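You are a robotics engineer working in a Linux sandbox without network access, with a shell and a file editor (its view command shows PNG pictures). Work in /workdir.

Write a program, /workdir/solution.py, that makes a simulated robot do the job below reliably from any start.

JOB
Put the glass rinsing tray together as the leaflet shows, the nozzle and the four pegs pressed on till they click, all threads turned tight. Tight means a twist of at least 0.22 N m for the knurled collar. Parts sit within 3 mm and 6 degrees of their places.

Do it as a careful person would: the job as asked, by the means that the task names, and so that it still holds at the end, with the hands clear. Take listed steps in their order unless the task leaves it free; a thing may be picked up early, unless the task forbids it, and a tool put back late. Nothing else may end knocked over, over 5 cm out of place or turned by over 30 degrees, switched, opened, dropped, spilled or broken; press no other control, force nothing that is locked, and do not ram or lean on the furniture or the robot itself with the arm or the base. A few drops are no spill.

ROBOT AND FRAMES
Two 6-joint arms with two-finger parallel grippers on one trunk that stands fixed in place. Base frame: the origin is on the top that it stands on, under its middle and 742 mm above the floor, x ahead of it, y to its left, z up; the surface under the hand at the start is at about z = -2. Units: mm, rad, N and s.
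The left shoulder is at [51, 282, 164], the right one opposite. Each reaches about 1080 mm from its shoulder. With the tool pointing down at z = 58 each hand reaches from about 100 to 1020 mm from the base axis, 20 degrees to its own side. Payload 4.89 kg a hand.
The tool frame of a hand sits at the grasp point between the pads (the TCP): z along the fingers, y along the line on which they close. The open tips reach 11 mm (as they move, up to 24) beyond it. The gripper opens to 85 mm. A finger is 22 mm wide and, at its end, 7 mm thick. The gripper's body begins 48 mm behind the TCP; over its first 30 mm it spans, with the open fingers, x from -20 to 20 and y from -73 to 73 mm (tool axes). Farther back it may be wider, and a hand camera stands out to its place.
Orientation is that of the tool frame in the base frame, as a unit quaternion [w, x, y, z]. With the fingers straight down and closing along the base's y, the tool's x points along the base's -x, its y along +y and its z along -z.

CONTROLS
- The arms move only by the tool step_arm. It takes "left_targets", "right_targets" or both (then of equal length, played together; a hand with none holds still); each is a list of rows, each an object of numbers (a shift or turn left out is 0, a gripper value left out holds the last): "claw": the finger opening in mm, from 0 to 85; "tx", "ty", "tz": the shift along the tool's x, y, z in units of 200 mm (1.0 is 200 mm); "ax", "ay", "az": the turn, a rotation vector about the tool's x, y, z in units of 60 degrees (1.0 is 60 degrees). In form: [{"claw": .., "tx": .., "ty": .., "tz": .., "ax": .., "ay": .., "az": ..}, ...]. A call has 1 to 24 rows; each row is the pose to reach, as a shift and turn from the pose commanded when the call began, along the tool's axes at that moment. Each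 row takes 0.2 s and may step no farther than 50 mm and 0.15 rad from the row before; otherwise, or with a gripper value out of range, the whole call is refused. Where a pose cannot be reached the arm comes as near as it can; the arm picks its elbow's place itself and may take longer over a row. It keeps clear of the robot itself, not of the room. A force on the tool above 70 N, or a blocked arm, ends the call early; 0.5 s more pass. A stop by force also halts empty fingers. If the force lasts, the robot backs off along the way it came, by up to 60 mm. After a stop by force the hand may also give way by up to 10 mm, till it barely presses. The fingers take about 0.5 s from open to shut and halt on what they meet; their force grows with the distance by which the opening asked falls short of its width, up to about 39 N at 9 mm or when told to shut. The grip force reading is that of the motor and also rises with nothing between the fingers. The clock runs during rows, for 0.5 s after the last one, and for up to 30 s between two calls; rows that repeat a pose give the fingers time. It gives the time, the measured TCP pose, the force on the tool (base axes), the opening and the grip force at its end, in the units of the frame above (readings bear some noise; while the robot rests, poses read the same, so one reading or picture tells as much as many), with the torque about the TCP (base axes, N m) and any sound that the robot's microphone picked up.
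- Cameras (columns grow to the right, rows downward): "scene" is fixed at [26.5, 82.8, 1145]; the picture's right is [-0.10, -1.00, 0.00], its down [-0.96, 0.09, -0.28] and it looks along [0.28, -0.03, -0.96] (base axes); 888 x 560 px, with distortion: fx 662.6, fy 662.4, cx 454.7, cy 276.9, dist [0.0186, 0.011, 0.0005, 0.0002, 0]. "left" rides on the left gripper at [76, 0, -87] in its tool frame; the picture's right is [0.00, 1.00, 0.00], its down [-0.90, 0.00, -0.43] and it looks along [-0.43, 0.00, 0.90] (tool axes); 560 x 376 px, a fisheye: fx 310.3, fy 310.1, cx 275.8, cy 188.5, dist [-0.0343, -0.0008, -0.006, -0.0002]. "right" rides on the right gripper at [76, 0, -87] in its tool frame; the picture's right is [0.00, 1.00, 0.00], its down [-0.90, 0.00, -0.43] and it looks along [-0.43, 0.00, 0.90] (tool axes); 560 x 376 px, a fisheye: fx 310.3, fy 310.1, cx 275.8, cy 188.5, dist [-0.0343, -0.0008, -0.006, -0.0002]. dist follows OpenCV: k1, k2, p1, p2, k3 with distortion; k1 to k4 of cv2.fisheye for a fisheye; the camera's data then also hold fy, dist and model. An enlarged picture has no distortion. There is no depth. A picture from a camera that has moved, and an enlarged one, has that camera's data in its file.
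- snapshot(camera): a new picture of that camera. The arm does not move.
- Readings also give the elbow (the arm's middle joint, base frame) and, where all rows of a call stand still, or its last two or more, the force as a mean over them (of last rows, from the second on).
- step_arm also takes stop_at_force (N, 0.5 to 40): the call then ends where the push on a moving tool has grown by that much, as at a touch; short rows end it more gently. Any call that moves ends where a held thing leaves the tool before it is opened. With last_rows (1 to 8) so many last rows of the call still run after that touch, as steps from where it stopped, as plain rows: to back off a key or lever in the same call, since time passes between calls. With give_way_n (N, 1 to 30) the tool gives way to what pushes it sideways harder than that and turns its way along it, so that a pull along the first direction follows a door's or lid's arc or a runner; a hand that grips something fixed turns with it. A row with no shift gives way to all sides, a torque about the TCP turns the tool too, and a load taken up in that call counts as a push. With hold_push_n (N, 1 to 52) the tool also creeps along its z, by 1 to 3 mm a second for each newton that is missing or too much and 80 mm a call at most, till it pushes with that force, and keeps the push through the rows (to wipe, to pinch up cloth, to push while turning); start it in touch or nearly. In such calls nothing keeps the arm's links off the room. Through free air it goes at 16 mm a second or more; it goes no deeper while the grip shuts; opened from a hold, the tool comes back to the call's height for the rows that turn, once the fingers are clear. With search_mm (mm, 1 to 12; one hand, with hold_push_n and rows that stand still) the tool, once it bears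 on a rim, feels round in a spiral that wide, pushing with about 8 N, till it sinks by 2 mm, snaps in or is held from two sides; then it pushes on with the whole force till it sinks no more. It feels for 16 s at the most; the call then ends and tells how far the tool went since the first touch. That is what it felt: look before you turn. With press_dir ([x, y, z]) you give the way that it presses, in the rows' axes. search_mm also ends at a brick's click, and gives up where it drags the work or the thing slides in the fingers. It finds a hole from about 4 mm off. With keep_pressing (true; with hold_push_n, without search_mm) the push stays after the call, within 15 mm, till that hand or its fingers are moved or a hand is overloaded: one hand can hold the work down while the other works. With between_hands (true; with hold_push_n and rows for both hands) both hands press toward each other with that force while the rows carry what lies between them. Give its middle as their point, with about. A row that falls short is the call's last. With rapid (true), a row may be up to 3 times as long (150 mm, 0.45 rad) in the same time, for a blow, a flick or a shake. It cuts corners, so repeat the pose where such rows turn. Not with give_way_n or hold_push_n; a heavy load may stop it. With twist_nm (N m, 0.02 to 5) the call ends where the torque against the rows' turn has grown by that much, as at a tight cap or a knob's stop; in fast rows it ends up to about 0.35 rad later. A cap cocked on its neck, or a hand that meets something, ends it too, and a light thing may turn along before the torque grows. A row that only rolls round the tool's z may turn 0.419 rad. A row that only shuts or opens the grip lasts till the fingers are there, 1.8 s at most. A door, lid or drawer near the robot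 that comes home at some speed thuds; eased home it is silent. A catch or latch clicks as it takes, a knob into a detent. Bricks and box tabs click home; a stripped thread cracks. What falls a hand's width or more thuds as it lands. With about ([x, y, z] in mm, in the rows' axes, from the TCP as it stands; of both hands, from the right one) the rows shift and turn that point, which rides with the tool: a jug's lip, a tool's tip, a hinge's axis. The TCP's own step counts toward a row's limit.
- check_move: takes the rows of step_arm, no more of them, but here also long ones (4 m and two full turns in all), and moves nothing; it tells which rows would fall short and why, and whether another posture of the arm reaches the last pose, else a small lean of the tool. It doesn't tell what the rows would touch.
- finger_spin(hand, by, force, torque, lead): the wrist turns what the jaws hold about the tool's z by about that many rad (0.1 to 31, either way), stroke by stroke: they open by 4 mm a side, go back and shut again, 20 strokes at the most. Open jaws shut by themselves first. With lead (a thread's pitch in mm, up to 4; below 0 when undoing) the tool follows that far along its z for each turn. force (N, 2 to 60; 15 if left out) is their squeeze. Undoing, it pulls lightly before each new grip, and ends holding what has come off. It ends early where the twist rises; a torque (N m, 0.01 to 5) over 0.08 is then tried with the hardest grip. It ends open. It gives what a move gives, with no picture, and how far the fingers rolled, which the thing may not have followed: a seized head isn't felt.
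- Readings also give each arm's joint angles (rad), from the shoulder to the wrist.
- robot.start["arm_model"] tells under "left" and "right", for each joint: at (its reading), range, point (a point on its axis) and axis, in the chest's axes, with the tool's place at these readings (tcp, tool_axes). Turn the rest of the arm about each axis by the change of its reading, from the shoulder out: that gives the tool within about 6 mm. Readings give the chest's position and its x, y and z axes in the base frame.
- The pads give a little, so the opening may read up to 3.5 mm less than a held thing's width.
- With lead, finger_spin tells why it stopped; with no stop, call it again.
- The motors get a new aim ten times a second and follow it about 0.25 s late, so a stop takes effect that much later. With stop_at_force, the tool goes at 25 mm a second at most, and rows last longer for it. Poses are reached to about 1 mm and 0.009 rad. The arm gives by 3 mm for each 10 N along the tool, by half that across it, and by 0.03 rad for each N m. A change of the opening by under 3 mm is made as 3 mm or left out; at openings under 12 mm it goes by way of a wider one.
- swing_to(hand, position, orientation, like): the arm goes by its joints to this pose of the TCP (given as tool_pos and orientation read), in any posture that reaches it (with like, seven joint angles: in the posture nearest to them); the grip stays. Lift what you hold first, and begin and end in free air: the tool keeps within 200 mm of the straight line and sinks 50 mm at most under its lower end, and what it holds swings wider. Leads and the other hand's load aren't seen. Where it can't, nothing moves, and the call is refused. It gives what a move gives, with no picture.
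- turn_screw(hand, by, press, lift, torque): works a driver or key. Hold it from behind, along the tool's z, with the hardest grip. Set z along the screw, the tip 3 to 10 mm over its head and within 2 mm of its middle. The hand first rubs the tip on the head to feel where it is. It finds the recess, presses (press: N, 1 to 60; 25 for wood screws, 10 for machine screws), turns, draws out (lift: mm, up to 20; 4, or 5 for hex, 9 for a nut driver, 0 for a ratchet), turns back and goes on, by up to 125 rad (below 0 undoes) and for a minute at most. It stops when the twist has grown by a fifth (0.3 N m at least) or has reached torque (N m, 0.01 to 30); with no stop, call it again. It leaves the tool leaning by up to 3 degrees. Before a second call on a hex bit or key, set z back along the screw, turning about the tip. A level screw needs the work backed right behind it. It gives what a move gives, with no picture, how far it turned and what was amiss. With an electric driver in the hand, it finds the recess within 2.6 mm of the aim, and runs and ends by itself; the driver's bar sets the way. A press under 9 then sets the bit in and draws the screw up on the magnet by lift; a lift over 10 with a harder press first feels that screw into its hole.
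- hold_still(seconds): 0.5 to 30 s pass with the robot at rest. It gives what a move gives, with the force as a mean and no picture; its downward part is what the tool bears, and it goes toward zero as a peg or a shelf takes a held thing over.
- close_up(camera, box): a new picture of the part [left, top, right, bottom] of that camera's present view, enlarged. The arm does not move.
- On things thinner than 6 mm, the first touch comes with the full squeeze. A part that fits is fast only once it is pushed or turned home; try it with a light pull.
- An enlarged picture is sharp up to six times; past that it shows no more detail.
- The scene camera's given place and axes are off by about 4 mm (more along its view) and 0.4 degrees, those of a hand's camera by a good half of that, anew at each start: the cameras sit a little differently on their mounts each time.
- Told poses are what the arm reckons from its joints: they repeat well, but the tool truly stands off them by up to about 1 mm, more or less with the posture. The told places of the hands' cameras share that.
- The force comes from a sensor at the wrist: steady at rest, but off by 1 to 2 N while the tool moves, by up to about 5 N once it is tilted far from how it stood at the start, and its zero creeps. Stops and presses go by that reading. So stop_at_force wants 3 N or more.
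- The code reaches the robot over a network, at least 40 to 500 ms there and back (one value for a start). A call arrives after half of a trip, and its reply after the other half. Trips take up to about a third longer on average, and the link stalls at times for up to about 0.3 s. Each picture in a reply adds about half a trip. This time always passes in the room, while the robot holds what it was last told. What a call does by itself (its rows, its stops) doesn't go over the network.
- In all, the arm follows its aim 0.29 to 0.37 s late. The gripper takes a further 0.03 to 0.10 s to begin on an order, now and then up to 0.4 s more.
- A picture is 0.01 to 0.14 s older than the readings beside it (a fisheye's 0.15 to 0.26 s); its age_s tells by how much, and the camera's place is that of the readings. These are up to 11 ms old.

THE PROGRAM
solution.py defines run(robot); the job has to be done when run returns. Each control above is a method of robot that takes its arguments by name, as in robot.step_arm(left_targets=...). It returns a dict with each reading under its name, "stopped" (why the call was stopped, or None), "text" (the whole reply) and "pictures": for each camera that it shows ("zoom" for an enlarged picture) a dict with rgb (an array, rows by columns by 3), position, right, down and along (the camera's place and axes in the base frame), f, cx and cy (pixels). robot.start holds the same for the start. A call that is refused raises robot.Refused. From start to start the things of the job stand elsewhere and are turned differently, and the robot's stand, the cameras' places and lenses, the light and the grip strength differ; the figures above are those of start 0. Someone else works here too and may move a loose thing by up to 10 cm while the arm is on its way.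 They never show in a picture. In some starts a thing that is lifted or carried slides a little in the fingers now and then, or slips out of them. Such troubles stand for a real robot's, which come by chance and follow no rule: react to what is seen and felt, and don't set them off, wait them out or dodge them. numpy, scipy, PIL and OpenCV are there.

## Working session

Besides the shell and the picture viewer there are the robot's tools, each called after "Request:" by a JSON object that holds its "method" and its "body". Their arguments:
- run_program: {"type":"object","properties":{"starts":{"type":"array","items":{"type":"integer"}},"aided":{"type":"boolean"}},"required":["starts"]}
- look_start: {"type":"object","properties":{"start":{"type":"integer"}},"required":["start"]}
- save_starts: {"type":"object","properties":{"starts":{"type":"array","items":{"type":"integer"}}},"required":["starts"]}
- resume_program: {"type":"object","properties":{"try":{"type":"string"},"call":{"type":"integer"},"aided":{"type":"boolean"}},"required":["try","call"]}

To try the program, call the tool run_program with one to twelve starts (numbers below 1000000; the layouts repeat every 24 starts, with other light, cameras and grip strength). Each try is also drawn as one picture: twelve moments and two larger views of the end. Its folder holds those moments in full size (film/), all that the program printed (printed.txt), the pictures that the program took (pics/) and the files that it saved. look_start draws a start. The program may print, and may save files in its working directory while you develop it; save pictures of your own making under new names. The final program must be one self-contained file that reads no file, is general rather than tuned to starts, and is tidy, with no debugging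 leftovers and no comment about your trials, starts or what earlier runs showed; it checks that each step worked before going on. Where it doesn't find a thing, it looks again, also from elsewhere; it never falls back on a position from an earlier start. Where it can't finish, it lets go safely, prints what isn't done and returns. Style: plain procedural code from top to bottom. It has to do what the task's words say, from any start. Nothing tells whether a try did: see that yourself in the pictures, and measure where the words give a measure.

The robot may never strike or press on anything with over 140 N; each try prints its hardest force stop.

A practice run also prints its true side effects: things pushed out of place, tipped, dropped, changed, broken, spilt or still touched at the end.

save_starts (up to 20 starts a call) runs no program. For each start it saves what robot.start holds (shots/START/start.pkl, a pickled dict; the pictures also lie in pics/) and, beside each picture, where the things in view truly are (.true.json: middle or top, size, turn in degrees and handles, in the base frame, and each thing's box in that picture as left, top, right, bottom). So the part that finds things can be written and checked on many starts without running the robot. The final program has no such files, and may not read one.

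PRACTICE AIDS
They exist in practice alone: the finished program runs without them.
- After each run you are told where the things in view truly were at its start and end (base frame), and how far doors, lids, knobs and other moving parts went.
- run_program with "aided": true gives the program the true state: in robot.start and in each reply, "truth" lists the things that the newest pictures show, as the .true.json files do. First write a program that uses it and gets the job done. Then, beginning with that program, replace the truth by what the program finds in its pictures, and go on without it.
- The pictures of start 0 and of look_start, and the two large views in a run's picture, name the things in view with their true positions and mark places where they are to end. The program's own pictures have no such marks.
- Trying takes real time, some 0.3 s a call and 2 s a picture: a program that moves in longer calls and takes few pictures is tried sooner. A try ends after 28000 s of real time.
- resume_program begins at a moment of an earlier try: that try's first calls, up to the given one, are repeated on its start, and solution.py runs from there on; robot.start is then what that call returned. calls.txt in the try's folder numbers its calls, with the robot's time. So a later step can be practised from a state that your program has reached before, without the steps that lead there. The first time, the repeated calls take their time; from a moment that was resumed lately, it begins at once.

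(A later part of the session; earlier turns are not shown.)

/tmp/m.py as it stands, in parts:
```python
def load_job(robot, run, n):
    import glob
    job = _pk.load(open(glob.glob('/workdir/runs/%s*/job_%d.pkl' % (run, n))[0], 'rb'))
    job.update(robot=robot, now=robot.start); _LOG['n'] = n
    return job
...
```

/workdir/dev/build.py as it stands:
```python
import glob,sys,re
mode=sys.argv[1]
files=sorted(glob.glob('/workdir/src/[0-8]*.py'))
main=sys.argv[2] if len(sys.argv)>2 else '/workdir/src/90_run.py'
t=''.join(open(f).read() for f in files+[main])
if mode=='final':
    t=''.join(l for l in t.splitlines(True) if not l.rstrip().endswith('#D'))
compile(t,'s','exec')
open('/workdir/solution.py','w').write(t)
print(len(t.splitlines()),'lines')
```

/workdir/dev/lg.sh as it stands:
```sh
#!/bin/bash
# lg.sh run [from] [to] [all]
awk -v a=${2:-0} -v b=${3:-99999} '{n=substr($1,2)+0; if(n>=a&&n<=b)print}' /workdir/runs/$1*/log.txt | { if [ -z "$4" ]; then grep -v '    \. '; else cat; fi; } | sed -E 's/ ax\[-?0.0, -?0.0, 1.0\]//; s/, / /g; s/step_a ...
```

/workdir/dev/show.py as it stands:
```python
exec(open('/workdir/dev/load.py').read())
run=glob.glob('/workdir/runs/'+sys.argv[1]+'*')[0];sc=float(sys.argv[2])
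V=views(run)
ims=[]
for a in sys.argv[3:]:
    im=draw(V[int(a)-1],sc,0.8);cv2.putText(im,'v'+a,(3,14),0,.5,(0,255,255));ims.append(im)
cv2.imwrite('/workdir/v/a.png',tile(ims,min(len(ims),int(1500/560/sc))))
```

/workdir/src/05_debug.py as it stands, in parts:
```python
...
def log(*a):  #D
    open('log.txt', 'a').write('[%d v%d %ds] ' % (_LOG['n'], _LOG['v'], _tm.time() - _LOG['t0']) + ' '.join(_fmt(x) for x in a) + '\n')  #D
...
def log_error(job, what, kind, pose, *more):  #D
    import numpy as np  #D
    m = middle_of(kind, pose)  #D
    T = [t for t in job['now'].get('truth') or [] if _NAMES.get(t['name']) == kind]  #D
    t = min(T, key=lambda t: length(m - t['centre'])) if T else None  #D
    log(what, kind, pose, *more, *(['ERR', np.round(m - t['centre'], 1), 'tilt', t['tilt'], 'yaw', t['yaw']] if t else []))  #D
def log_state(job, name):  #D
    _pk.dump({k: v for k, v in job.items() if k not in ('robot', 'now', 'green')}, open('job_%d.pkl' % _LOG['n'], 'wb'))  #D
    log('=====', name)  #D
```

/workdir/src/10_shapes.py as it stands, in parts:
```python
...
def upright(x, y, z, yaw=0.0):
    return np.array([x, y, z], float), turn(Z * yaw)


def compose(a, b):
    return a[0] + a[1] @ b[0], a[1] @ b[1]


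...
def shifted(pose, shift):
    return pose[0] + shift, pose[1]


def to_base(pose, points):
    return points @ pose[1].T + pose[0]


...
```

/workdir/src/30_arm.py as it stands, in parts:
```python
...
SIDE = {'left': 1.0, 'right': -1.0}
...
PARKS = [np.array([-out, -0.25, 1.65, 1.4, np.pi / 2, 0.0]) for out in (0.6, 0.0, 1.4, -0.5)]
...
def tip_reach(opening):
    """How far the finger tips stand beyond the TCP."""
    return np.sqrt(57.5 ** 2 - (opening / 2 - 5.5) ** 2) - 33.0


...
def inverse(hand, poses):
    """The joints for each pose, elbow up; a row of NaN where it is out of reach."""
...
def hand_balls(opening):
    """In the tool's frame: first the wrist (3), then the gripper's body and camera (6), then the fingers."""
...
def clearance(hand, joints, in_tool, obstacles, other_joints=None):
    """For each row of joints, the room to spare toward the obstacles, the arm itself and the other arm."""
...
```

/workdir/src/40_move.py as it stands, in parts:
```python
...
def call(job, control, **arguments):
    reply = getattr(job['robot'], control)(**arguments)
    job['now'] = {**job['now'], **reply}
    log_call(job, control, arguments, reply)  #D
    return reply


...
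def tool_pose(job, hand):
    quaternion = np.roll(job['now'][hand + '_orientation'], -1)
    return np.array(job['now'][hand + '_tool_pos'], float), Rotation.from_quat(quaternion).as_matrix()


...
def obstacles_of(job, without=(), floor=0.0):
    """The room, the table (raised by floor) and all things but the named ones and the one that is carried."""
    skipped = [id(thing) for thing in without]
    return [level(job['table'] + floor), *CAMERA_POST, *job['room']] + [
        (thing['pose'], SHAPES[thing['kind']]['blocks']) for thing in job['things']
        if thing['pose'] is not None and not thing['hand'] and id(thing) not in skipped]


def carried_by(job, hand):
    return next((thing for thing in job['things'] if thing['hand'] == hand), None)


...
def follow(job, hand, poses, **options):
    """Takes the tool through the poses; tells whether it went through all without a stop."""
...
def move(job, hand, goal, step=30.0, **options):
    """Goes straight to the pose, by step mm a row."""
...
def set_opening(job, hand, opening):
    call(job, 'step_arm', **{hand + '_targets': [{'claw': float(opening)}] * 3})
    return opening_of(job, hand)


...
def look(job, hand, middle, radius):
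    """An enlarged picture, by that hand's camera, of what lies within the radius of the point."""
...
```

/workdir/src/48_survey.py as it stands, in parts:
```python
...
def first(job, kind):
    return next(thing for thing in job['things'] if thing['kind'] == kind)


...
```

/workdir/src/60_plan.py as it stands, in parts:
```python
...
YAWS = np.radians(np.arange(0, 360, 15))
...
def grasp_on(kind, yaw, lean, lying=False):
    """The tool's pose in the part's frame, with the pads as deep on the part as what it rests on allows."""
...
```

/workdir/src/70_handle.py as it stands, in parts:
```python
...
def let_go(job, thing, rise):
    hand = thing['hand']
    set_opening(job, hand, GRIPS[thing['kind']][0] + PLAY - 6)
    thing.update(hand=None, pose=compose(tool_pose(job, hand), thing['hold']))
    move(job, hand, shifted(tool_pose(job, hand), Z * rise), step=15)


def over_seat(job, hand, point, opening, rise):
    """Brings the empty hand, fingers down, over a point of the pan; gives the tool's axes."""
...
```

View /workdir/start0/pics/000_scene.png

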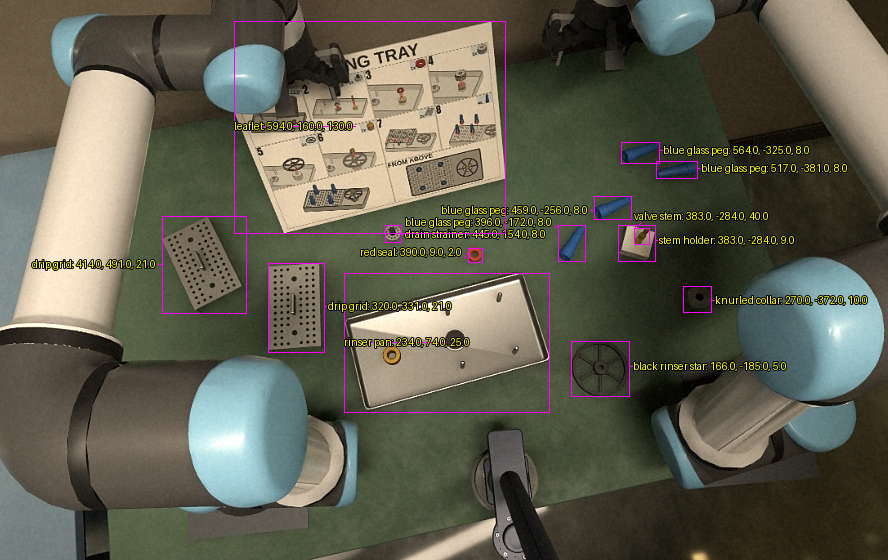

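```bash
cd /workdir && cat /tmp/m.py; W=220 dev/lg.sh 014 349 400 a; ls runs/014_start5
```

```text
def load_job(robot, run, n):
    import glob
    job = _pk.load(open(glob.glob('/workdir/runs/%s*/job_%d.pkl' % (run, n))[0], 'rb'))
    job.update(robot=robot, now=robot.start); _LOG['n'] = n
    return job
STEPS=[('strainer',(-15,0,12),18),('star',(96,0,61),85),('nozzle',(96,0,75),85),('grid',(-108,0,12),55),('grid',(-15,0,12),55)]+[('peg',(x,y,40),55) for x,y in POSTS[:3]]
def run(robot):
    job=load_job(robot,'013',213); pan=first(job,'pan'); hand='right'
    t=first(job,'collar');t.update(hand=None,seat=upright(96,0,23))
    move(job,hand,shifted(tool_pose(job,hand),Z*70))
    for t in job['things']:
        if t['base'] is None and t is not pan:
            t['pose'][0][2]+=job['table']-((middle_of('peg',t['pose'])[2]-10.1) if t['kind']=='peg' else t['pose'][0][2])
    for k,p,entry in STEPS:
        seats=[upright(*p,y) for y in {'grid':YAWS[::12],'star':YAWS[::4]}.get(k,YAWS)]
        for _ in range(2):
            plan,t = min([(plan_transfer(job,t,[compose(pan['pose'],q) for q in seats],entry+20-p[2],0),t) for t in job['things'] if t['kind']==k and t['base']!='pan'],key=lambda a:a[0]['cost'])
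            hand = plan['hand']
            park(job, OTHER[hand], plan['other'])
            set_opening(job,hand,85)
            if check_from_above(job,hand,pan) and check_from_above(job,hand,stand_of(job,t)): break
        take(job,t,plan)
        insert(job,t,seats[plan['place']],entry)
        log_state(job,'inserted '+k)
        let_go(job,t,entry+20-p[2])
        t.update(base='pan',seat=seats[plan['place']])
        if k in('nozzle','peg'): press(job,hand,t,0,25,48)
        look(job,hand,t['pose'][0],60)
        log_error(job,'placed',k,compose(pan['pose'],t['seat']))
        log_state(job,'placed '+k)
[349 v26 368s] placed grid [243.31 52.39 3.58] yaw-15.6 ERR [0.3 0.4 0.6] tilt 0 yaw -16.0
[349 v26 368s] ===== placed grid
[349 v26 368s] plan peg 3.85 right [-0.6 -0.25 1.65 1.4 1.57 0.0] [-14.62 0.0 27.79] ax[0.669 0.0 -0.743] yaw180.0 10
[349 v26 369s] plan peg inf
[349 v26 369s] plan peg 3.82 right [-0.6 -0.25 1.65 1.4 1.57 0.0] [-14.62 0.0 27.79] ax[0.669 0.0 -0.743] yaw180.0 10
[349 v26 370s] plan peg 4.36 right [-0.6 -0.25 1.65 1.4 1.57 0.0] [-14.62 0.0 27.79] ax[0.669 0.0 -0.743] yaw180.0 10
[350 v26 373s] . left 20 [449.1 526.4 399.1] F [0.6 -1.0 0.5] T [0.12 0.07 -0.02] w 17.9 0.0
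[351 v26 373s] . right 3 [450.9 -524.4 400.7] F [0.2 -0.6 -0.1] T [0.09 0.04 0.0] w 85.1 0.0
[352 v26 376s] . right 16 [250.4 36.3 262.7] F [-0.1 -0.3 -0.3] T [0.05 -0.02 0.03] w 85.1 0.1
[354 v27 377s] confirm pan [257.73 49.01 -8.56] yaw-15.5 0.84 moved [-0.02 0.66 -0.14] ERR [-0.3 1.0 -0.1] tilt 0 yaw -16.0
[355 v27 379s] . right 13 [499.8 -398.0 246.3] F [0.1 -0.4 -0.7] T [0.08 0.02 0.01] w 85.1 0.1
[357 v28 381s] confirm peg [501.13 -363.2 4.31] ax[0.381 -0.921 -0.075] yaw112.5 0.28 moved [0.21 1.47 0.0] ERR [-5.3 16.1 0.6] tilt 94 yaw 22.0
[358 v28 381s] . right 2 [477.8 -397.5 322.6] F [0.1 -0.6 -0.9] T [0.1 0.03 -0.01] w 85.1 0.0
[360 v29 383s] found peg [506.53 -378.43 4.31] ax[0.377 -0.923 -0.075] yaw112.2 0.62 ERR [-0.1 0.8 0.6] tilt 94 yaw 22.0
[360 v29 383s] plan peg 3.84 right [-0.6 -0.25 1.65 1.4 1.57 0.0] [-14.62 0.0 27.79] ax[0.669 0.0 -0.743] yaw180.0 10
[360 v29 383s] plan peg inf
[360 v29 383s] plan peg 3.82 right [-0.6 -0.25 1.65 1.4 1.57 0.0] [-14.62 0.0 27.79] ax[0.669 0.0 -0.743] yaw180.0 10
[360 v29 384s] plan peg 4.36 right [-0.6 -0.25 1.65 1.4 1.57 0.0] [-14.62 0.0 27.79] ax[0.669 0.0 -0.743] yaw180.0 10
[361 v29 385s] . right 3 [477.8 -397.4 322.3] F [0.3 -0.7 -0.9] T [0.1 0.04 -0.01] w 85.1 0.0
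[362 v29 387s] . right 13 [250.3 36.7 262.6] F [0.2 -0.9 -0.7] T [0.13 0.02 0.02] w 85.1 0.0
[364 v30 388s] confirm pan [257.9 49.11 -8.31] yaw-15.5 0.85 moved [0.17 0.11 0.25] ERR [-0.1 1.1 0.2] tilt 0 yaw -16.0
[365 v30 390s] . right 14 [505.9 -410.5 243.2] F [0.2 -0.6 -0.6] T [0.08 0.04 0.0] w 85.1 0.1
[367 v31 391s] confirm peg [506.42 -378.13 4.31] ax[0.381 -0.922 -0.075] yaw112.5 0.65 moved [-0.11 0.3 0.0] ERR [-0.1 1.2 0.6] tilt 94 yaw 22.0
[368 v31 392s] . right 3 [506.0 -410.6 243.1] F [0.0 -0.3 -0.6] T [0.04 0.02 0.01] w 42.2 0.0
[369 v31 394s] . right 12 [533.7 -445.4 51.0] F [1.0 -2.1 -1.7] T [0.31 0.16 -0.01] w 42.2 0.1
[371 v32 395s] confirm peg [507.02 -378.91 4.31] ax[0.385 -0.92 -0.075] yaw112.7 0.72 moved [0.6 -0.78 0.0] ERR [0.7 0.4 0.6] tilt 94 yaw 22.0
[372 v32 396s] . right 1 [531.7 -438.4 44.2] F [1.0 -2.4 -1.9] T [0.37 0.16 -0.02] w 42.2 0.2
[373 v32 397s] . right 9 {'stop_at_force': 8} [518.8 -405.7 16.6] F [1.3 -2.1 -1.6] T [0.32 0.18 0.01] w 42.2 0.1
[373 v32 397s] at grasp [0.67 -0.21 -0.2]
[374 v32 398s] . right 3 [518.8 -405.7 16.8] F [1.2 -2.5 -1.5] T [0.4 0.16 -0.05] w 24.0 46.7
[375 v32 400s] . right 5 [518.1 -405.3 66.5] F [0.9 -2.5 -2.4] T [0.41 0.17 -0.06] w 24.0 46.7
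[376 v32 405s] . right 20 [344.7 -63.0 131.2] F [1.1 -1.6 -2.1] T [0.3 0.21 -0.03] w 24.0 46.7
[377 v32 408s] . right 12 [151.2 21.2 95.5] F [1.8 -2.1 -2.3] T [0.34 0.33 -0.04] w 24.0 46.9
[379 v33 410s] confirm pan [253.92 48.28 -7.51] yaw-15.6 0.41 moved [-3.97 -0.84 0.8] ERR [-4.1 0.3 1.0] tilt 0 yaw -16.0
[379 v33 410s] held peg [140.76 31.55 67.29] ax[0.007 -0.006 1.0] yaw134.4 0.59 [-0.45 -0.36 0.38] [-0.24 0.74 0.22] ERR [-1.0 -0.7 -0.2] tilt 2 yaw -136.0
[380 v33 411s] . right 1 [151.0 21.6 80.7] F [1.3 -1.6 -1.9] T [0.24 0.26 -0.04] w 24.0 46.7
[380 v33 411s] hover [-0.37 0.25 20.77]
[381 v33 416s] . right 16 {'stop_at_force': 5} [151.6 20.9 64.8] F [0.9 -1.8 -2.5] T [0.26 0.22 -0.07] w 24.0 46.9
[381 v33 416s] ! stopped in row 11 (right hand): the force on the tool changed by as much as was asked; the commanded pose now lies on the row's line as far along as the tool got | 
[381 v33 416s] inserted [-107.7 -48.37 44.89]
[381 v33 416s] ===== inserted peg
[382 v33 418s] . right 3 [151.7 21.1 65.5] F [1.1 -1.4 -1.9] T [0.23 0.24 -0.04] w 35.5 0.1
[383 v33 418s] . right 3 [151.8 20.9 101.0] F [1.1 -1.8 -2.4] T [0.33 0.28 -0.08] w 35.5 0.2
[384 v33 421s] . right 3 [151.7 21.0 101.1] F [0.6 -2.2 -2.0] T [0.31 0.36 -0.04] w 17.6 47.3
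[385 v33 424s] . right 9 [140.9 31.8 151.0] F [0.3 -0.9 -0.3] T [0.15 0.04 0.02] w 17.6 47.0
[387 v34 426s] before press peg [141.0 31.71 31.69] yaw134.5 ERR [-2.0 7.7 -52.8] tilt 41 yaw -165.0
[388 v34 428s] . right 12 {'stop_at_force': 4} [140.9 31.4 115.8] F [-0.2 -0.5 -0.2] T [0.08 -0.04 0.02] w 17.6 46.5
[388 v34 428s] touch [-0.1 -0.31 -11.13]
[389 v34 433s] . right 12 {'hold_push_n': 48} [140.8 32.1 79.7] F [-4.7 -8.0 46.3] T [-0.24 0.17 0.0] w 17.6 47.2
[389 v34 433s] pressed [-0.2 0.39 -47.23] [-4.7 -8.0 46.3] ['stopped' 'text' 'clock' 'left_tool_pos' 'left_orientation' 'left_force' 'left_torque' 'left_gripper_width' 'left_finger_force' 'left_joint angles' 'left_elbow'
[390 v34 436s] . right 5 [141.8 30.6 134.1] F [-0.1 -0.7 -0.8] T [0.11 -0.02 0.0] w 17.6 46.5
[392 v35 437s] placed peg [141.0 31.71 31.69] yaw134.5 ERR [-3.0 11.7 -39.8] tilt 73 yaw -165.0
[392 v35 437s] ===== placed peg
[392 v35 438s] plan peg 3.86 right [-0.6 -0.25 1.65 1.4 1.57 0.0] [-14.62 0.0 27.79] ax[0.669 0.0 -0.743] yaw180.0 14
[392 v35 438s] plan peg 7.31 left [-0.0 -0.25 1.65 1.4 1.57 0.0] [-16.82 0.0 22.36] ax[0.914 0.0 -0.407] yaw180.0 15
[392 v35 438s] plan peg 4.37 right [-0.6 -0.25 1.65 1.4 1.57 0.0] [-14.62 0.0 27.79] ax[0.669 0.0 -0.743] yaw180.0 14
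[393 v35 440s] . right 3 [141.7 30.7 133.9] F [-0.3 -0.9 -0.7] T [0.13 -0.04 -0.01] w 84.8 0.0
[394 v35 441s] . right 5 [260.3 34.6 263.7] F [-0.2 -1.0 -1.0] T [0.14 -0.04 0.01] w 84.8 0.1
[396 v36 443s] confirm pan [257.35 48.91 -8.26] yaw-15.5 0.88 moved [-0.55 -0.21 0.05] ERR [-0.7 0.9 0.2] tilt 0 yaw -16.0
[397 v36 445s] . right 10 [349.9 -320.3 243.4] F [0.7 -0.5 -0.5] T [0.08 0.12 0.01] w 84.8 0.0
[399 v37 446s] confirm peg [336.12 -286.09 4.31] ax[0.671 -0.738 -0.075] yaw132.3 0.7 moved [-0.46 -0.59 0.0] ERR [-0.1 0.7 0.6] tilt 94 yaw 42.0
[400 v37 447s] . right 3 [350.1 -320.2 243.5] F [0.7 -0.1 -0.6] T [0.03 0.1 0.0] w 42.2 0.1
calls.txt
film
film.png
job_235.pkl
job_239.pkl
job_260.pkl
job_264.pkl
job_285.pkl
job_296.pkl
job_318.pkl
job_322.pkl
job_345.pkl
job_349.pkl
job_381.pkl
job_392.pkl
job_413.pkl
job_424.pkl
job_445.pkl
job_456.pkl
log.txt
pics
printed.txt
solution.py
views.pkl
```

```bash
cd /workdir && (cat dev/m_res.py; cat <<'E'
def run(robot):
    job=load_job(robot,'014',381); pan=first(job,'pan'); hand='right'
    t=carried_by(job,hand)
    let_go(job,t,80)
    t.update(base='pan',seat=upright(-108,-48,40))
    top = to_base(t['seat'], Z * 71)
    set_opening(job, hand, 0)
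    axes = over_seat(job, hand, top, 0, 25)
    goal = to_base(pan['pose'], top) + Z * tip_reach(0), axes
    view = look(job, hand, to_base(pan['pose'], top-30*Z), 70)
    log_error(job, 'before press', t['kind'], compose(pan['pose'], t['seat']))
    follow(job, hand, [shifted(goal, Z * up) for up in np.arange(22, -12, -2.0)], stop_at_force=4)
    log('touch', tool_pose(job, hand)[0] - goal[0])
    for f in (10,20,30,40,50):
        call(job, 'step_arm', **{hand + '_targets': [{}] * 6}, hold_push_n=f)
        log('pressed',f, tool_pose(job, hand)[0] - goal[0], job['now'][hand + '_force'])
    log([ (k,v) for k,v in job['now'].items() if k not in('pictures','truth','arm_model')])
    view = look(job, hand, to_base(pan['pose'], top-30*Z), 70)
    move(job, hand, shifted(tool_pose(job,hand), Z * 25), step=15)
    view = look(job, hand, to_base(pan['pose'], top-30*Z), 70)
    log_error(job, 'after press', t['kind'], compose(pan['pose'], t['seat']))
    follow(job, hand, [shifted(goal, Z * up) for up in np.arange(8, -12, -1.0)], stop_at_force=4)
    log('touch', tool_pose(job, hand)[0] - goal[0])
    move(job, hand, shifted(tool_pose(job,hand), Z * 25), step=15)
    log_state(job,'x')
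E
) > /tmp/m.py && python3 dev/build.py dev /tmp/m.py
```

```text
1191 lines
```

Request:
{"method": "resume_program", "body": {"try": "014_start5", "call": 381, "aided": true}}

```text
start 5: the program ran to its end; ended at 763 s after 19 calls; force stops 0; side effects: none; picture: runs/015_start5/film.png
truly, at the start (base frame, mm): rinser pan middle [258.0, 49.0, 19.0], turned -15.0 degrees; drain strainer middle [470.0, 116.0, 2.0], turned -15.0 degrees; valve stem middle [410.0, -438.0, 34.0], turned -100.0 degrees; red seal middle [169.0, -109.0, -4.0], turned 139.0 degrees; black rinser star middle [349.0, -184.0, -2.0], turned 25.0 degrees; drip grid middle [310.0, 251.0, 14.0], turned -81.0 degrees; drip grid middle [315.0, 421.0, 14.0], turned 41.0 degrees; knurled collar middle [542.0, -283.0, 4.0], turned -84.0 degrees; spray nozzle middle [448.0, 386.0, 2.0], turned 165.0 degrees; blue glass peg middle [360.0, -313.0, 1.0], turned 42.0 degrees; blue glass peg middle [225.0, -237.0, 1.0], turned 32.0 degrees; blue glass peg middle [470.0, -283.0, 1.0], turned -137.0 degrees; blue glass peg middle [520.0, -412.0, 1.0], turned 22.0 degrees; leaflet middle [618.0, -8.0, 124.0], turned -88.0 degrees; stem holder middle [410.0, -438.0, 2.0], turned -100.0 degrees
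truly, at the end (base frame, mm): rinser pan middle [258.0, 48.0, 19.0], turned -16.0 degrees; drain strainer middle [244.0, 52.0, 14.0], turned -46.0 degrees; valve stem middle [350.0, 22.0, 40.0], turned -33.0 degrees; black rinser star middle [350.0, 22.0, 57.0], turned 44.0 degrees; drip grid middle [153.0, 77.0, 26.0], turned 164.0 degrees; drip grid middle [244.0, 53.0, 26.0], turned -16.0 degrees; knurled collar middle [350.0, 23.0, 27.0], turned -67.0 degrees; spray nozzle middle [351.0, 22.0, 75.0], turned 103.0 degrees; blue glass peg middle [360.0, -313.0, 1.0], turned 42.0 degrees; blue glass peg middle [225.0, -237.0, 1.0], turned 32.0 degrees; blue glass peg middle [470.0, -283.0, 1.0], turned -137.0 degrees; blue glass peg middle [142.0, 30.0, 67.0], turned -136.0 degrees
```

```bash
cd /workdir && W=1800 dev/lg.sh 015 0 999 a; python3 dev/show.py 015 0.85 1 2 3
```

```text
[382 v0 219s] . right 3 [154.3 18.5 75.4] F [1.2 -1.7 -1.9] T [0.27 0.26 -0.06] w 35.8 0.0
[383 v0 221s] . right 6 [154.5 18.9 155.1] F [1.1 -1.8 -1.6] T [0.28 0.22 -0.08] w 35.8 0.0
[384 v0 222s] . right 3 [154.5 19.0 155.1] F [1.2 -1.9 -2.2] T [0.32 0.27 -0.09] w 0.0 38.2
[385 v0 224s] . right 10 [141.3 32.2 152.2] F [0.1 -0.3 0.2] T [0.05 0.01 0.01] w 0.0 38.0
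[387 v1 225s] before press peg [141.0 31.71 31.69] yaw-15.5 ERR [-2.0 2.7 -5.8] tilt 5 yaw -136.0
[388 v1 228s] . right 17 {'stop_at_force': 4} [141.2 31.5 132.2] F [-0.2 -0.9 -0.1] T [0.13 -0.02 0.02] w 0.0 38.3
[388 v1 228s] ! stopped in row 12 (right hand): the force on the tool changed by as much as was asked; the commanded pose now lies on the row's line as far along as the tool got | 
[388 v1 228s] touch [0.2 -0.21 5.27]
[389 v1 231s] . right 6 {'hold_push_n': 10} [141.8 31.8 130.7] F [-0.6 -0.3 9.8] T [0.06 -0.13 0.02] w 0.0 37.7
[389 v1 231s] pressed 10 [0.8 0.09 3.77] [-0.6 -0.3 9.8]
[390 v1 235s] . right 6 {'hold_push_n': 20} [141.8 33.4 126.9] F [-1.8 0.6 19.4] T [0.06 -0.09 0.05] w 0.0 37.8
[390 v1 235s] ! None | heard: snap
[390 v1 235s] pressed 20 [0.8 1.69 -0.03] [-1.8 0.6 19.4]
[391 v1 239s] . right 6 {'hold_push_n': 30} [141.8 33.9 126.7] F [-3.3 -1.4 29.5] T [-0.01 -0.08 0.03] w 0.0 37.3
[391 v1 239s] pressed 30 [0.8 2.19 -0.23] [-3.3 -1.4 29.5]
[392 v1 243s] . right 6 {'hold_push_n': 40} [141.6 34.0 126.6] F [-4.2 -1.5 39.1] T [-0.04 -0.17 0.03] w 0.0 37.5
[392 v1 243s] pressed 40 [0.6 2.29 -0.33] [-4.2 -1.5 39.1]
[393 v1 247s] . right 6 {'hold_push_n': 50} [141.3 35.3 126.5] F [-7.9 -2.6 52.0] T [-0.11 -0.1 0.02] w 0.0 37.2
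[393 v1 247s] pressed 50 [0.3 3.59 -0.43] [-7.9 -2.6 52.0]
[393 v1 247s] [('stopped' None) ('text' "clock: 754.9\nleft_tool_pos: [448.5 525.0 393.6]\nleft_orientation: [0.003 -0.295 0.956 -0.002]\nleft_force: [0.5 -1.0 0.7]\nleft_mean force: [0.18 -0.95 0.43]\nleft_torque: [0.13 0.06 0.0]\nleft_gripper_width: 17.9\nleft_finger_force: 0.1\nleft_joint angles: [-0.606 -0.258 0.0 1.676 1.419 1.566 -0.009]\nleft_elbow: [-24.9 352.0 575.1]\nright_tool_pos: [141.3 35.3 126.5]\nright_orientation: [-0.008 0.793 -0.609 0.002]\nright_force: [-7.9 -2.6 52.0]\nright_mean force: [-6.04 -2.5 49.09]\nright_torque: [-0.11 -0.1 0.02]\nright_gripper_width: 0.0\nright_finger_force: 37.2\nright_joint angles: [1.103 0.038 0.0 2.135 2.189 1.578 -0.728]\nright_elbow: [61.0 -403.0 589.0]\nright joints allow a turn about the tool's z of: [3.665 -2.269]\nchest position: [-0.1 -0.1 164.1]\nchest axes: [[1.0 0.0 0.0003] [0.0 1.0 0.0001] [-0.0003 -0.0001 1.0]]") ('clock' 754.9) ('left_tool_pos' [448.5 525.0 393.6]) ('left_orientation' [0.003 -0.295 0.956 -0.002]) ('left_force' [0.5 -1.0 0.7]) ('left_torque' [0.13 0.06 0.0]) ('left_gripper_width' 17.9) ('left_finger_force' 0.1) ('left_joint angles' [-0.606 -0.258 0.0 1.676 1.419 1.566 -0.009]) ('left_elbow' [-24.9 352.0 575.1]) ('right_tool_pos' [141.3 35.3 126.5]) ('right_orientation' [-0.008 0.793 -0.609 0.002]) ('right_force' [-7.9 -2.6 52.0]) ('right_torque' [-0.11 -0.1 0.02]) ('right_gripper_width' 0.0) ('right_finger_force' 37.2) ('right_joint angles' [1.103 0.038 0.0 2.135 2.189 1.578 -0.728]) ('right_elbow' [61.0 -403.0 589.0]) ("right joints allow a turn about the tool's z of" [3.665 -2.269]) ('chest position' [-0.1 -0.1 164.1]) ('chest axes' [[1.0 0.0 0.0003] [0.0 1.0 0.0001] [-0.0003 -0.0001 1.0]]) ('stopped in row 3 (right hand)' "the force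 on the tool changed by as much as was asked; the command
[396 v2 252s] . right 2 [141.3 32.2 130.7] F [0.1 -0.3 -0.9] T [0.03 0.0 0.0] w 0.0 37.9
[398 v3 254s] after press peg [141.0 31.71 31.69] yaw-15.5 ERR [-1.0 1.7 0.2] tilt 4 yaw -136.0
[399 v3 257s] . right 20 {'stop_at_force': 4} [141.0 31.8 127.2] F [0.0 -0.6 0.5] T [0.13 0.01 0.02] w 0.0 37.9
[399 v3 257s] ! stopped in row 12 (right hand): the force on the tool changed by as much as was asked; the commanded pose now lies on the row's line as far along as the tool got | 
[399 v3 257s] touch [0.0 0.09 0.27]
[400 v3 258s] . right 2 [140.7 31.4 152.3] F [0.5 -0.6 -0.4] T [0.09 0.08 0.01] w 0.0 37.7
[400 v3 258s] ===== x
```

View /workdir/v/a.png

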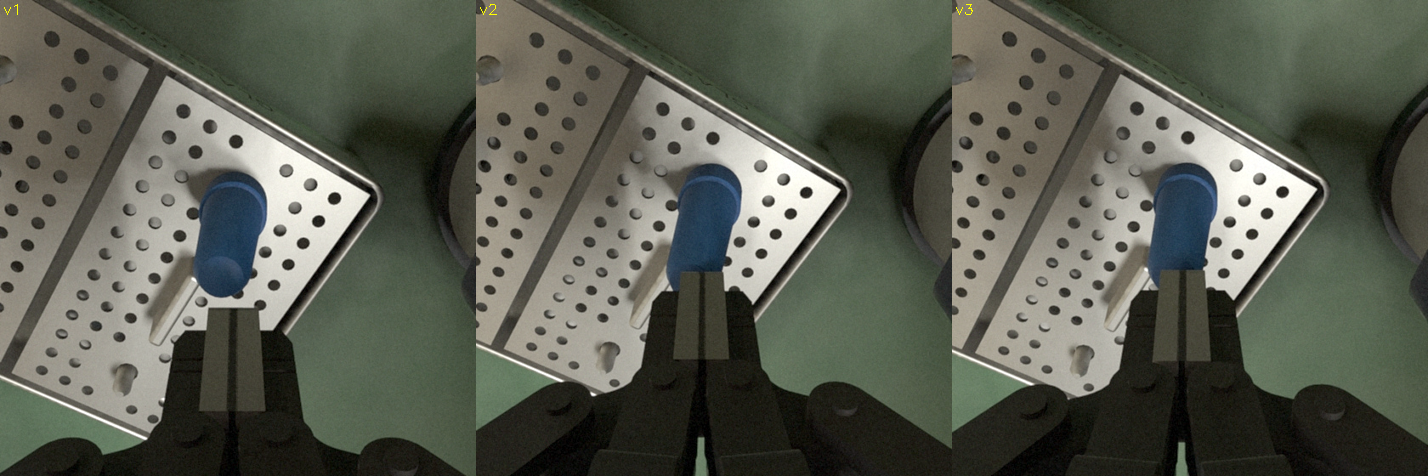

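```bash
cd /workdir && grep -h -A1 'finger_spin' runs/01[0-3]*/log.txt | cut -c1-600; grep -h 'held' runs/01[0-4]*/log.txt | sed -E 's/ax\[[^]]*\]//' | cut -c1-170; ls v pics start0/pics; ls runs/00[3-7]*/pics | head -60
```

```text
[214 v55 364s]    . finger_spin right 0 {'by': 31, 'lead': 2, 'torque': 0.3} [352.5, 26.0, 67.0] F [0.2, -0.4, -0.3] T [0.04, 0.04, 0.01] w 61.4 0.0
[214 v55 364s]    ! None | fingers rolled: 18.326 ; strokes: 7
--
[182 v7 150s]    . finger_spin right 0 {'by': 9, 'lead': 2, 'torque': 0.3} [351.3, 24.9, 55.1] F [0.6, -0.8, -0.1] T [0.11, 0.08, 0.01] w 60.8 0.1
[182 v7 150s]    ! None | fingers rolled: 9.006 ; strokes: 5
--
[185 v8 197s]    . finger_spin right 0 {'by': 9, 'lead': 2, 'torque': 0.3} [351.8, 25.7, 54.4] F [0.0, -0.5, -0.5] T [0.08, 0.01, 0.0] w 60.8 0.1
[185 v8 197s]    ! None | fingers rolled: 9.006 ; strokes: 4
--
[188 v9 253s]    . finger_spin right 0 {'by': 9, 'lead': 2, 'torque': 0.3} [351.1, 25.2, 53.3] F [0.2, -0.4, 0.1] T [0.06, 0.03, 0.01] w 60.8 0.0
[188 v9 253s]    ! None | fingers rolled: 9.006 ; strokes: 4
--
[202 v4 147s]    . finger_spin right 0 {'by': 7, 'lead': 2, 'torque': 0.3} [350.5, 23.4, 48.7] F [0.3, -0.3, -0.4] T [0.04, 0.05, 0.0] w 60.8 0.1
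[202 v4 147s]    ! None | fingers rolled: 6.999 ; strokes: 4
--
[205 v5 187s]    . finger_spin right 0 {'by': 7, 'lead': 2, 'torque': 0.3} [349.7, 22.6, 47.3] F [0.4, -0.5, 0.2] T [0.08, 0.08, 0.01] w 60.8 0.1
[205 v5 187s]    ! None | fingers rolled: 6.999 ; strokes: 4
--
[208 v6 233s]    . finger_spin right 0 {'by': 7, 'lead': 2, 'torque': 0.3} [350.4, 22.6, 46.3] F [0.3, 0.0, -0.2] T [0.0, 0.04, 0.01] w 60.8 0.0
[208 v6 233s]    ! the twist at the wrist rose to the torque asked for | fingers rolled: 4.73 ; strokes: 4
--
[211 v7 253s]    . finger_spin right 0 {'by': 7, 'lead': 2, 'torque': 0.3} [350.4, 22.5, 46.2] F [0.1, -0.3, 0.1] T [0.03, 0.03, 0.02] w 60.8 0.0
[211 v7 253s]    ! the twist at the wrist rose to the torque asked for | fingers rolled: 0.0 ; strokes: 2
[135 v40 181s] held stem [348.69, 23.78, 44.32]  yaw59.8 0.72 [0.75, 0.35, 1.98] [0.12, 0.1, -0.0] ERR [-1.2, -1.1, 3.8] tilt 0 yaw -33.0
[160 v45 214s] held strainer [243.75, 54.58, 30.28]  yaw-30.4 0.78 [-0.04, 0.02, 0.43] [0.02, -0.06, 0.0] ERR [-0.2, 0.6, 0.8] tilt 0 yaw -46.0
[184 v50 243s] held seal [349.81, 24.66, 99.31]  yaw14.6 0.89 [-0.56, 0.28, 0.52] [-0.0, -0.34, 0.0] ERR [0.8, -1.3, -2.5] tilt 0 yaw 153.0
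[210 v55 282s] held collar [350.43, 23.86, 99.92]  yaw44.8 0.91 [-0.1, 0.48, 0.31] [0.18, -0.21, 0.0] ERR [-0.5, -0.1, 1.4] tilt 0 yaw -39.0
[138 v0 121s]    ! stopped in row 5 (right hand): it sank and bears again, or is held from two sides; the commanded pose is now the measured one | the right tool went sin
[138 v0 6s]    ! stopped in row 5 (right hand): it sank and bears again, or is held from two sides; the commanded pose is now the measured one | the right tool went since
[153 v2 29s] held seal [351.11, 23.81, 95.95]  yaw29.6 0.91 [-1.09, 0.17, 1.44] [-0.01, 0.44, 0.0] ERR [0.1, -0.2, 0.1] tilt 0 yaw 168.0
[175 v6 69s] held collar [351.45, 24.92, 96.14]  yaw29.5 0.84 [0.34, 0.12, -0.86] [0.11, -0.47, 0.0] ERR [0.3, -0.1, 0.6] tilt 0 yaw -57.0
[197 v4 97s] held collar [350.67, 23.47, 95.44]  yaw29.7 0.81 [0.64, 0.28, -0.79] [0.13, -0.73, 0.0] ERR [0.6, 0.5, -0.1] tilt 0 yaw -55.0
[233 v4 203s] held strainer [243.71, 52.3, 29.64]  yaw-30.5 0.8 [-0.13, 0.15, -0.01] [0.05, 0.11, -0.0] ERR [-0.3, 0.4, 0.1] tilt 0 yaw -46.0
[258 v9 231s] held star [351.34, 23.15, 96.64]  yaw44.4 0.75 [0.77, 0.25, -0.25] [-0.1, -0.07, -0.0] ERR [0.3, 0.2, 0.6] tilt 0 yaw 45.0
[283 v14 265s] held nozzle [349.04, 24.15, 96.54]  yaw-60.9 0.73 [0.39, 0.04, 0.03] [0.0, -0.13, 0.0] ERR [0.0, 0.1, 0.0] tilt 0 yaw 104.0
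[315 v20 317s] held grid [153.98, 78.05, 66.55]  yaw164.6 0.87 [0.05, 0.72, 3.63] [0.24, -0.03, 0.23] ERR [0.8, 0.1, 4.5] tilt 1 yaw 164.0
[342 v25 357s] held grid [244.73, 52.88, 66.14]  yaw-15.4 0.85 [-0.02, 0.19, 7.09] [0.08, -0.08, 0.27] ERR [0.6, -0.2, 7.1] tilt 0 yaw -16.0
[379 v33 410s] held peg [140.76, 31.55, 67.29]  yaw134.4 0.59 [-0.45, -0.36, 0.38] [-0.24, 0.74, 0.22] ERR [-1.0, -0.7, -0.2] tilt 2 yaw -136.0
[411 v39 467s] held peg [165.27, 122.85, 66.55]  yaw-165.4 0.68 [-0.49, 0.21, 2.23] [-0.01, -0.89, 0.01] ERR [-0.6, 0.0, 0.0] tilt 1 yaw -79.0
[443 v45 521s] held peg [231.67, 6.52, 67.13]  yaw44.5 0.71 [0.04, 0.36, 0.35] [0.24, 0.08, -0.21] ERR [0.5, -0.5, 0.6] tilt 1 yaw 134.0
pics:

start0/pics:
000_left.json
000_left.png
000_right.json
000_right.png
000_scene.json
000_scene.png

v:
a.png
g00_boss.png
g01_boss.png
g02_drain.png
g03_drain.png
g04_post.png
g05_post.png
g06_seal.png
g07_seal.png
g08_star.png
g09_star.png
g10_collar.png
g11_collar.png
g12_stem.png
g13_stem.png
g14_peg.png
g15_pegend.png
g16_pan.png
g17_pan.png
g18_pole.png
g19_pole.png
g20_strainer.png
g21_strainer.png
g22_nozzle.png
g23_nozzle.png
g24_grid.png
g25_grid.png
g26_grid.png
g27_pole.png
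g28_x.png
g29_hand.png
g30_hand.png
g31_hand.png
g32_hand.png
g33_hand.png
m0.png
m1.png
m2.png
p0.png
p1.png
p2.png
p3.png
p4.png
p5.png
runs/003_start22/pics:
000_left.json
000_left.png
000_right.json
000_right.png
000_scene.json
000_scene.png
001_zoom.json
001_zoom.png
002_zoom.json
002_zoom.png
003_zoom.json
003_zoom.png
004_zoom.json
004_zoom.png
005_zoom.json
005_zoom.png
006_zoom.json
006_zoom.png
007_zoom.json
007_zoom.png

runs/004_start22/pics:
000_left.json
000_left.png
000_right.json
000_right.png
000_scene.json
000_scene.png
004_right.json
004_right.png
005_zoom.json
005_zoom.png
007_right.json
007_right.png
008_zoom.json
008_zoom.png
011_right.json
011_right.png
012_zoom.json
012_zoom.png
014_right.json
014_right.png
015_zoom.json
015_zoom.png
018_right.json
018_right.png
019_zoom.json
019_zoom.png
021_right.json
021_right.png
023_zoom.json
023_zoom.png
025_right.json
025_right.png
026_zoom.json
026_zoom.png
029_right.json
029_right.png
030_zoom.json
```

```bash
cd /workdir && cat > /tmp/a.py <<'E'
exec(open('/workdir/dev/load.py').read())
for s in range(24,48):
    job=pickle.load(open(f'/tmp/job{s}.pkl','rb'))
    pan=first(job,'pan')
    out='%d %s'%(s,np.round(to_base(pan['pose'],np.array([96,0,0.]))[:2]))
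    for hand in SIDE:
        poses=[compose(upright(*to_base(pan['pose'],np.array([96,0,23.]))),grasp_on('collar',y,0)) for y in YAWS]
        c=clearance(hand,inverse(hand,poses),hand_balls(61),obstacles_of(job),PARKS[0])
        out+=' '+''.join('x' if v<-900 else '-' if v<0 else '+' if v<4 else 'o' for v in c)
    print(out)
E
OMP_NUM_THREADS=1 python3 /tmp/a.py; python3 -c "
import cv2,glob,numpy as np
ims=[cv2.resize(cv2.imread(f),(370,240)) for f in sorted(glob.glob('/workdir/runs/003_start22/pics/*zoom.png'))]
ims+=[ims[0]*0]*(8-len(ims))
cv2.imwrite('/workdir/v/a.png',np.vstack([np.hstack(ims[:4]),np.hstack(ims[4:])]))"
```

```text
24 [217. 166.] oooooooooxxooooooooooooo ooooooooooooooooxx-----o
25 [ 143. -111.] oooooo+xxooooooooooo+ooo oooooooooooooooxxooo+ooo
26 [ 255. -109.] ooooooooxxoooooooooooooo ooooooooooooooxxoooooooo
27 [295. -23.] ooooooooxxoooooooooooooo ooooooooooooooxxoooooooo
28 [321.   8.] oooooooooxxooooooooooooo ooooooooooooooxxoooooooo
29 [350.  22.] oooooooooxxooooooooooooo ooooooooooooooxxoooooooo
30 [153.  91.] ooo-ooooxxoooooooooooooo ooo-ooooooooooooxxoooooo
31 [ 212. -101.] ooooooooxooooooooooooooo ooooooooooooooxxoooooooo
32 [377. -72.] oooooooooxoooooooooooooo ooooooooooooooxxoooooooo
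33 [161.  -0.] ---oo---xxooooooo---oo-- ---oo---oooooooxx---oo--
34 [310. -50.] ooooooooxxoooooooooooooo ooooooooooooooxxoooooooo
35 [377. -83.] oooooooooxoooooooooooooo ooooooooooooooxooooooooo
36 [168.  29.] ---+ooooxxooooooooooooo- ---+ooooooooooooxoooooo-
37 [255. 184.] ooooooooooxxoooooooooooo ooooooooooooooooxoo-----
38 [ 295. -193.] oo+oooooxxoooooooooooooo oooooooooooooxxooooooooo
39 [289. 140.] ooooooooooxooooooooooooo oooooooooooooooxxooooooo
40 [155.  44.] +---oo--xxoooooooo---ooo +---oo---oooooooxx---ooo
41 [ 238. -127.] ooooooooxxoooooooooooooo ooooooooooooooxxoooooooo
42 [282. 241.] oooooooooooxxooooooooooo --ooooooooooooooxooo----
43 [ 267. -136.] ooooooooxxoooooooooooooo ooooooooooooooxxoooooooo
44 [ 173. -163.] -+-----xxo---+o+---+oo-- ooooooooooooooxxoooooooo
45 [263. -52.] ooooooooxxoooooooooooooo ooooooooooooooxxoooooooo
46 [298. -81.] ooooooooxxoooooooooooooo ooooooooooooooxxoooooooo
47 [ 275. -192.] o+---oooxxoooooooooooooo oooooooooooooxxooooooooo
```

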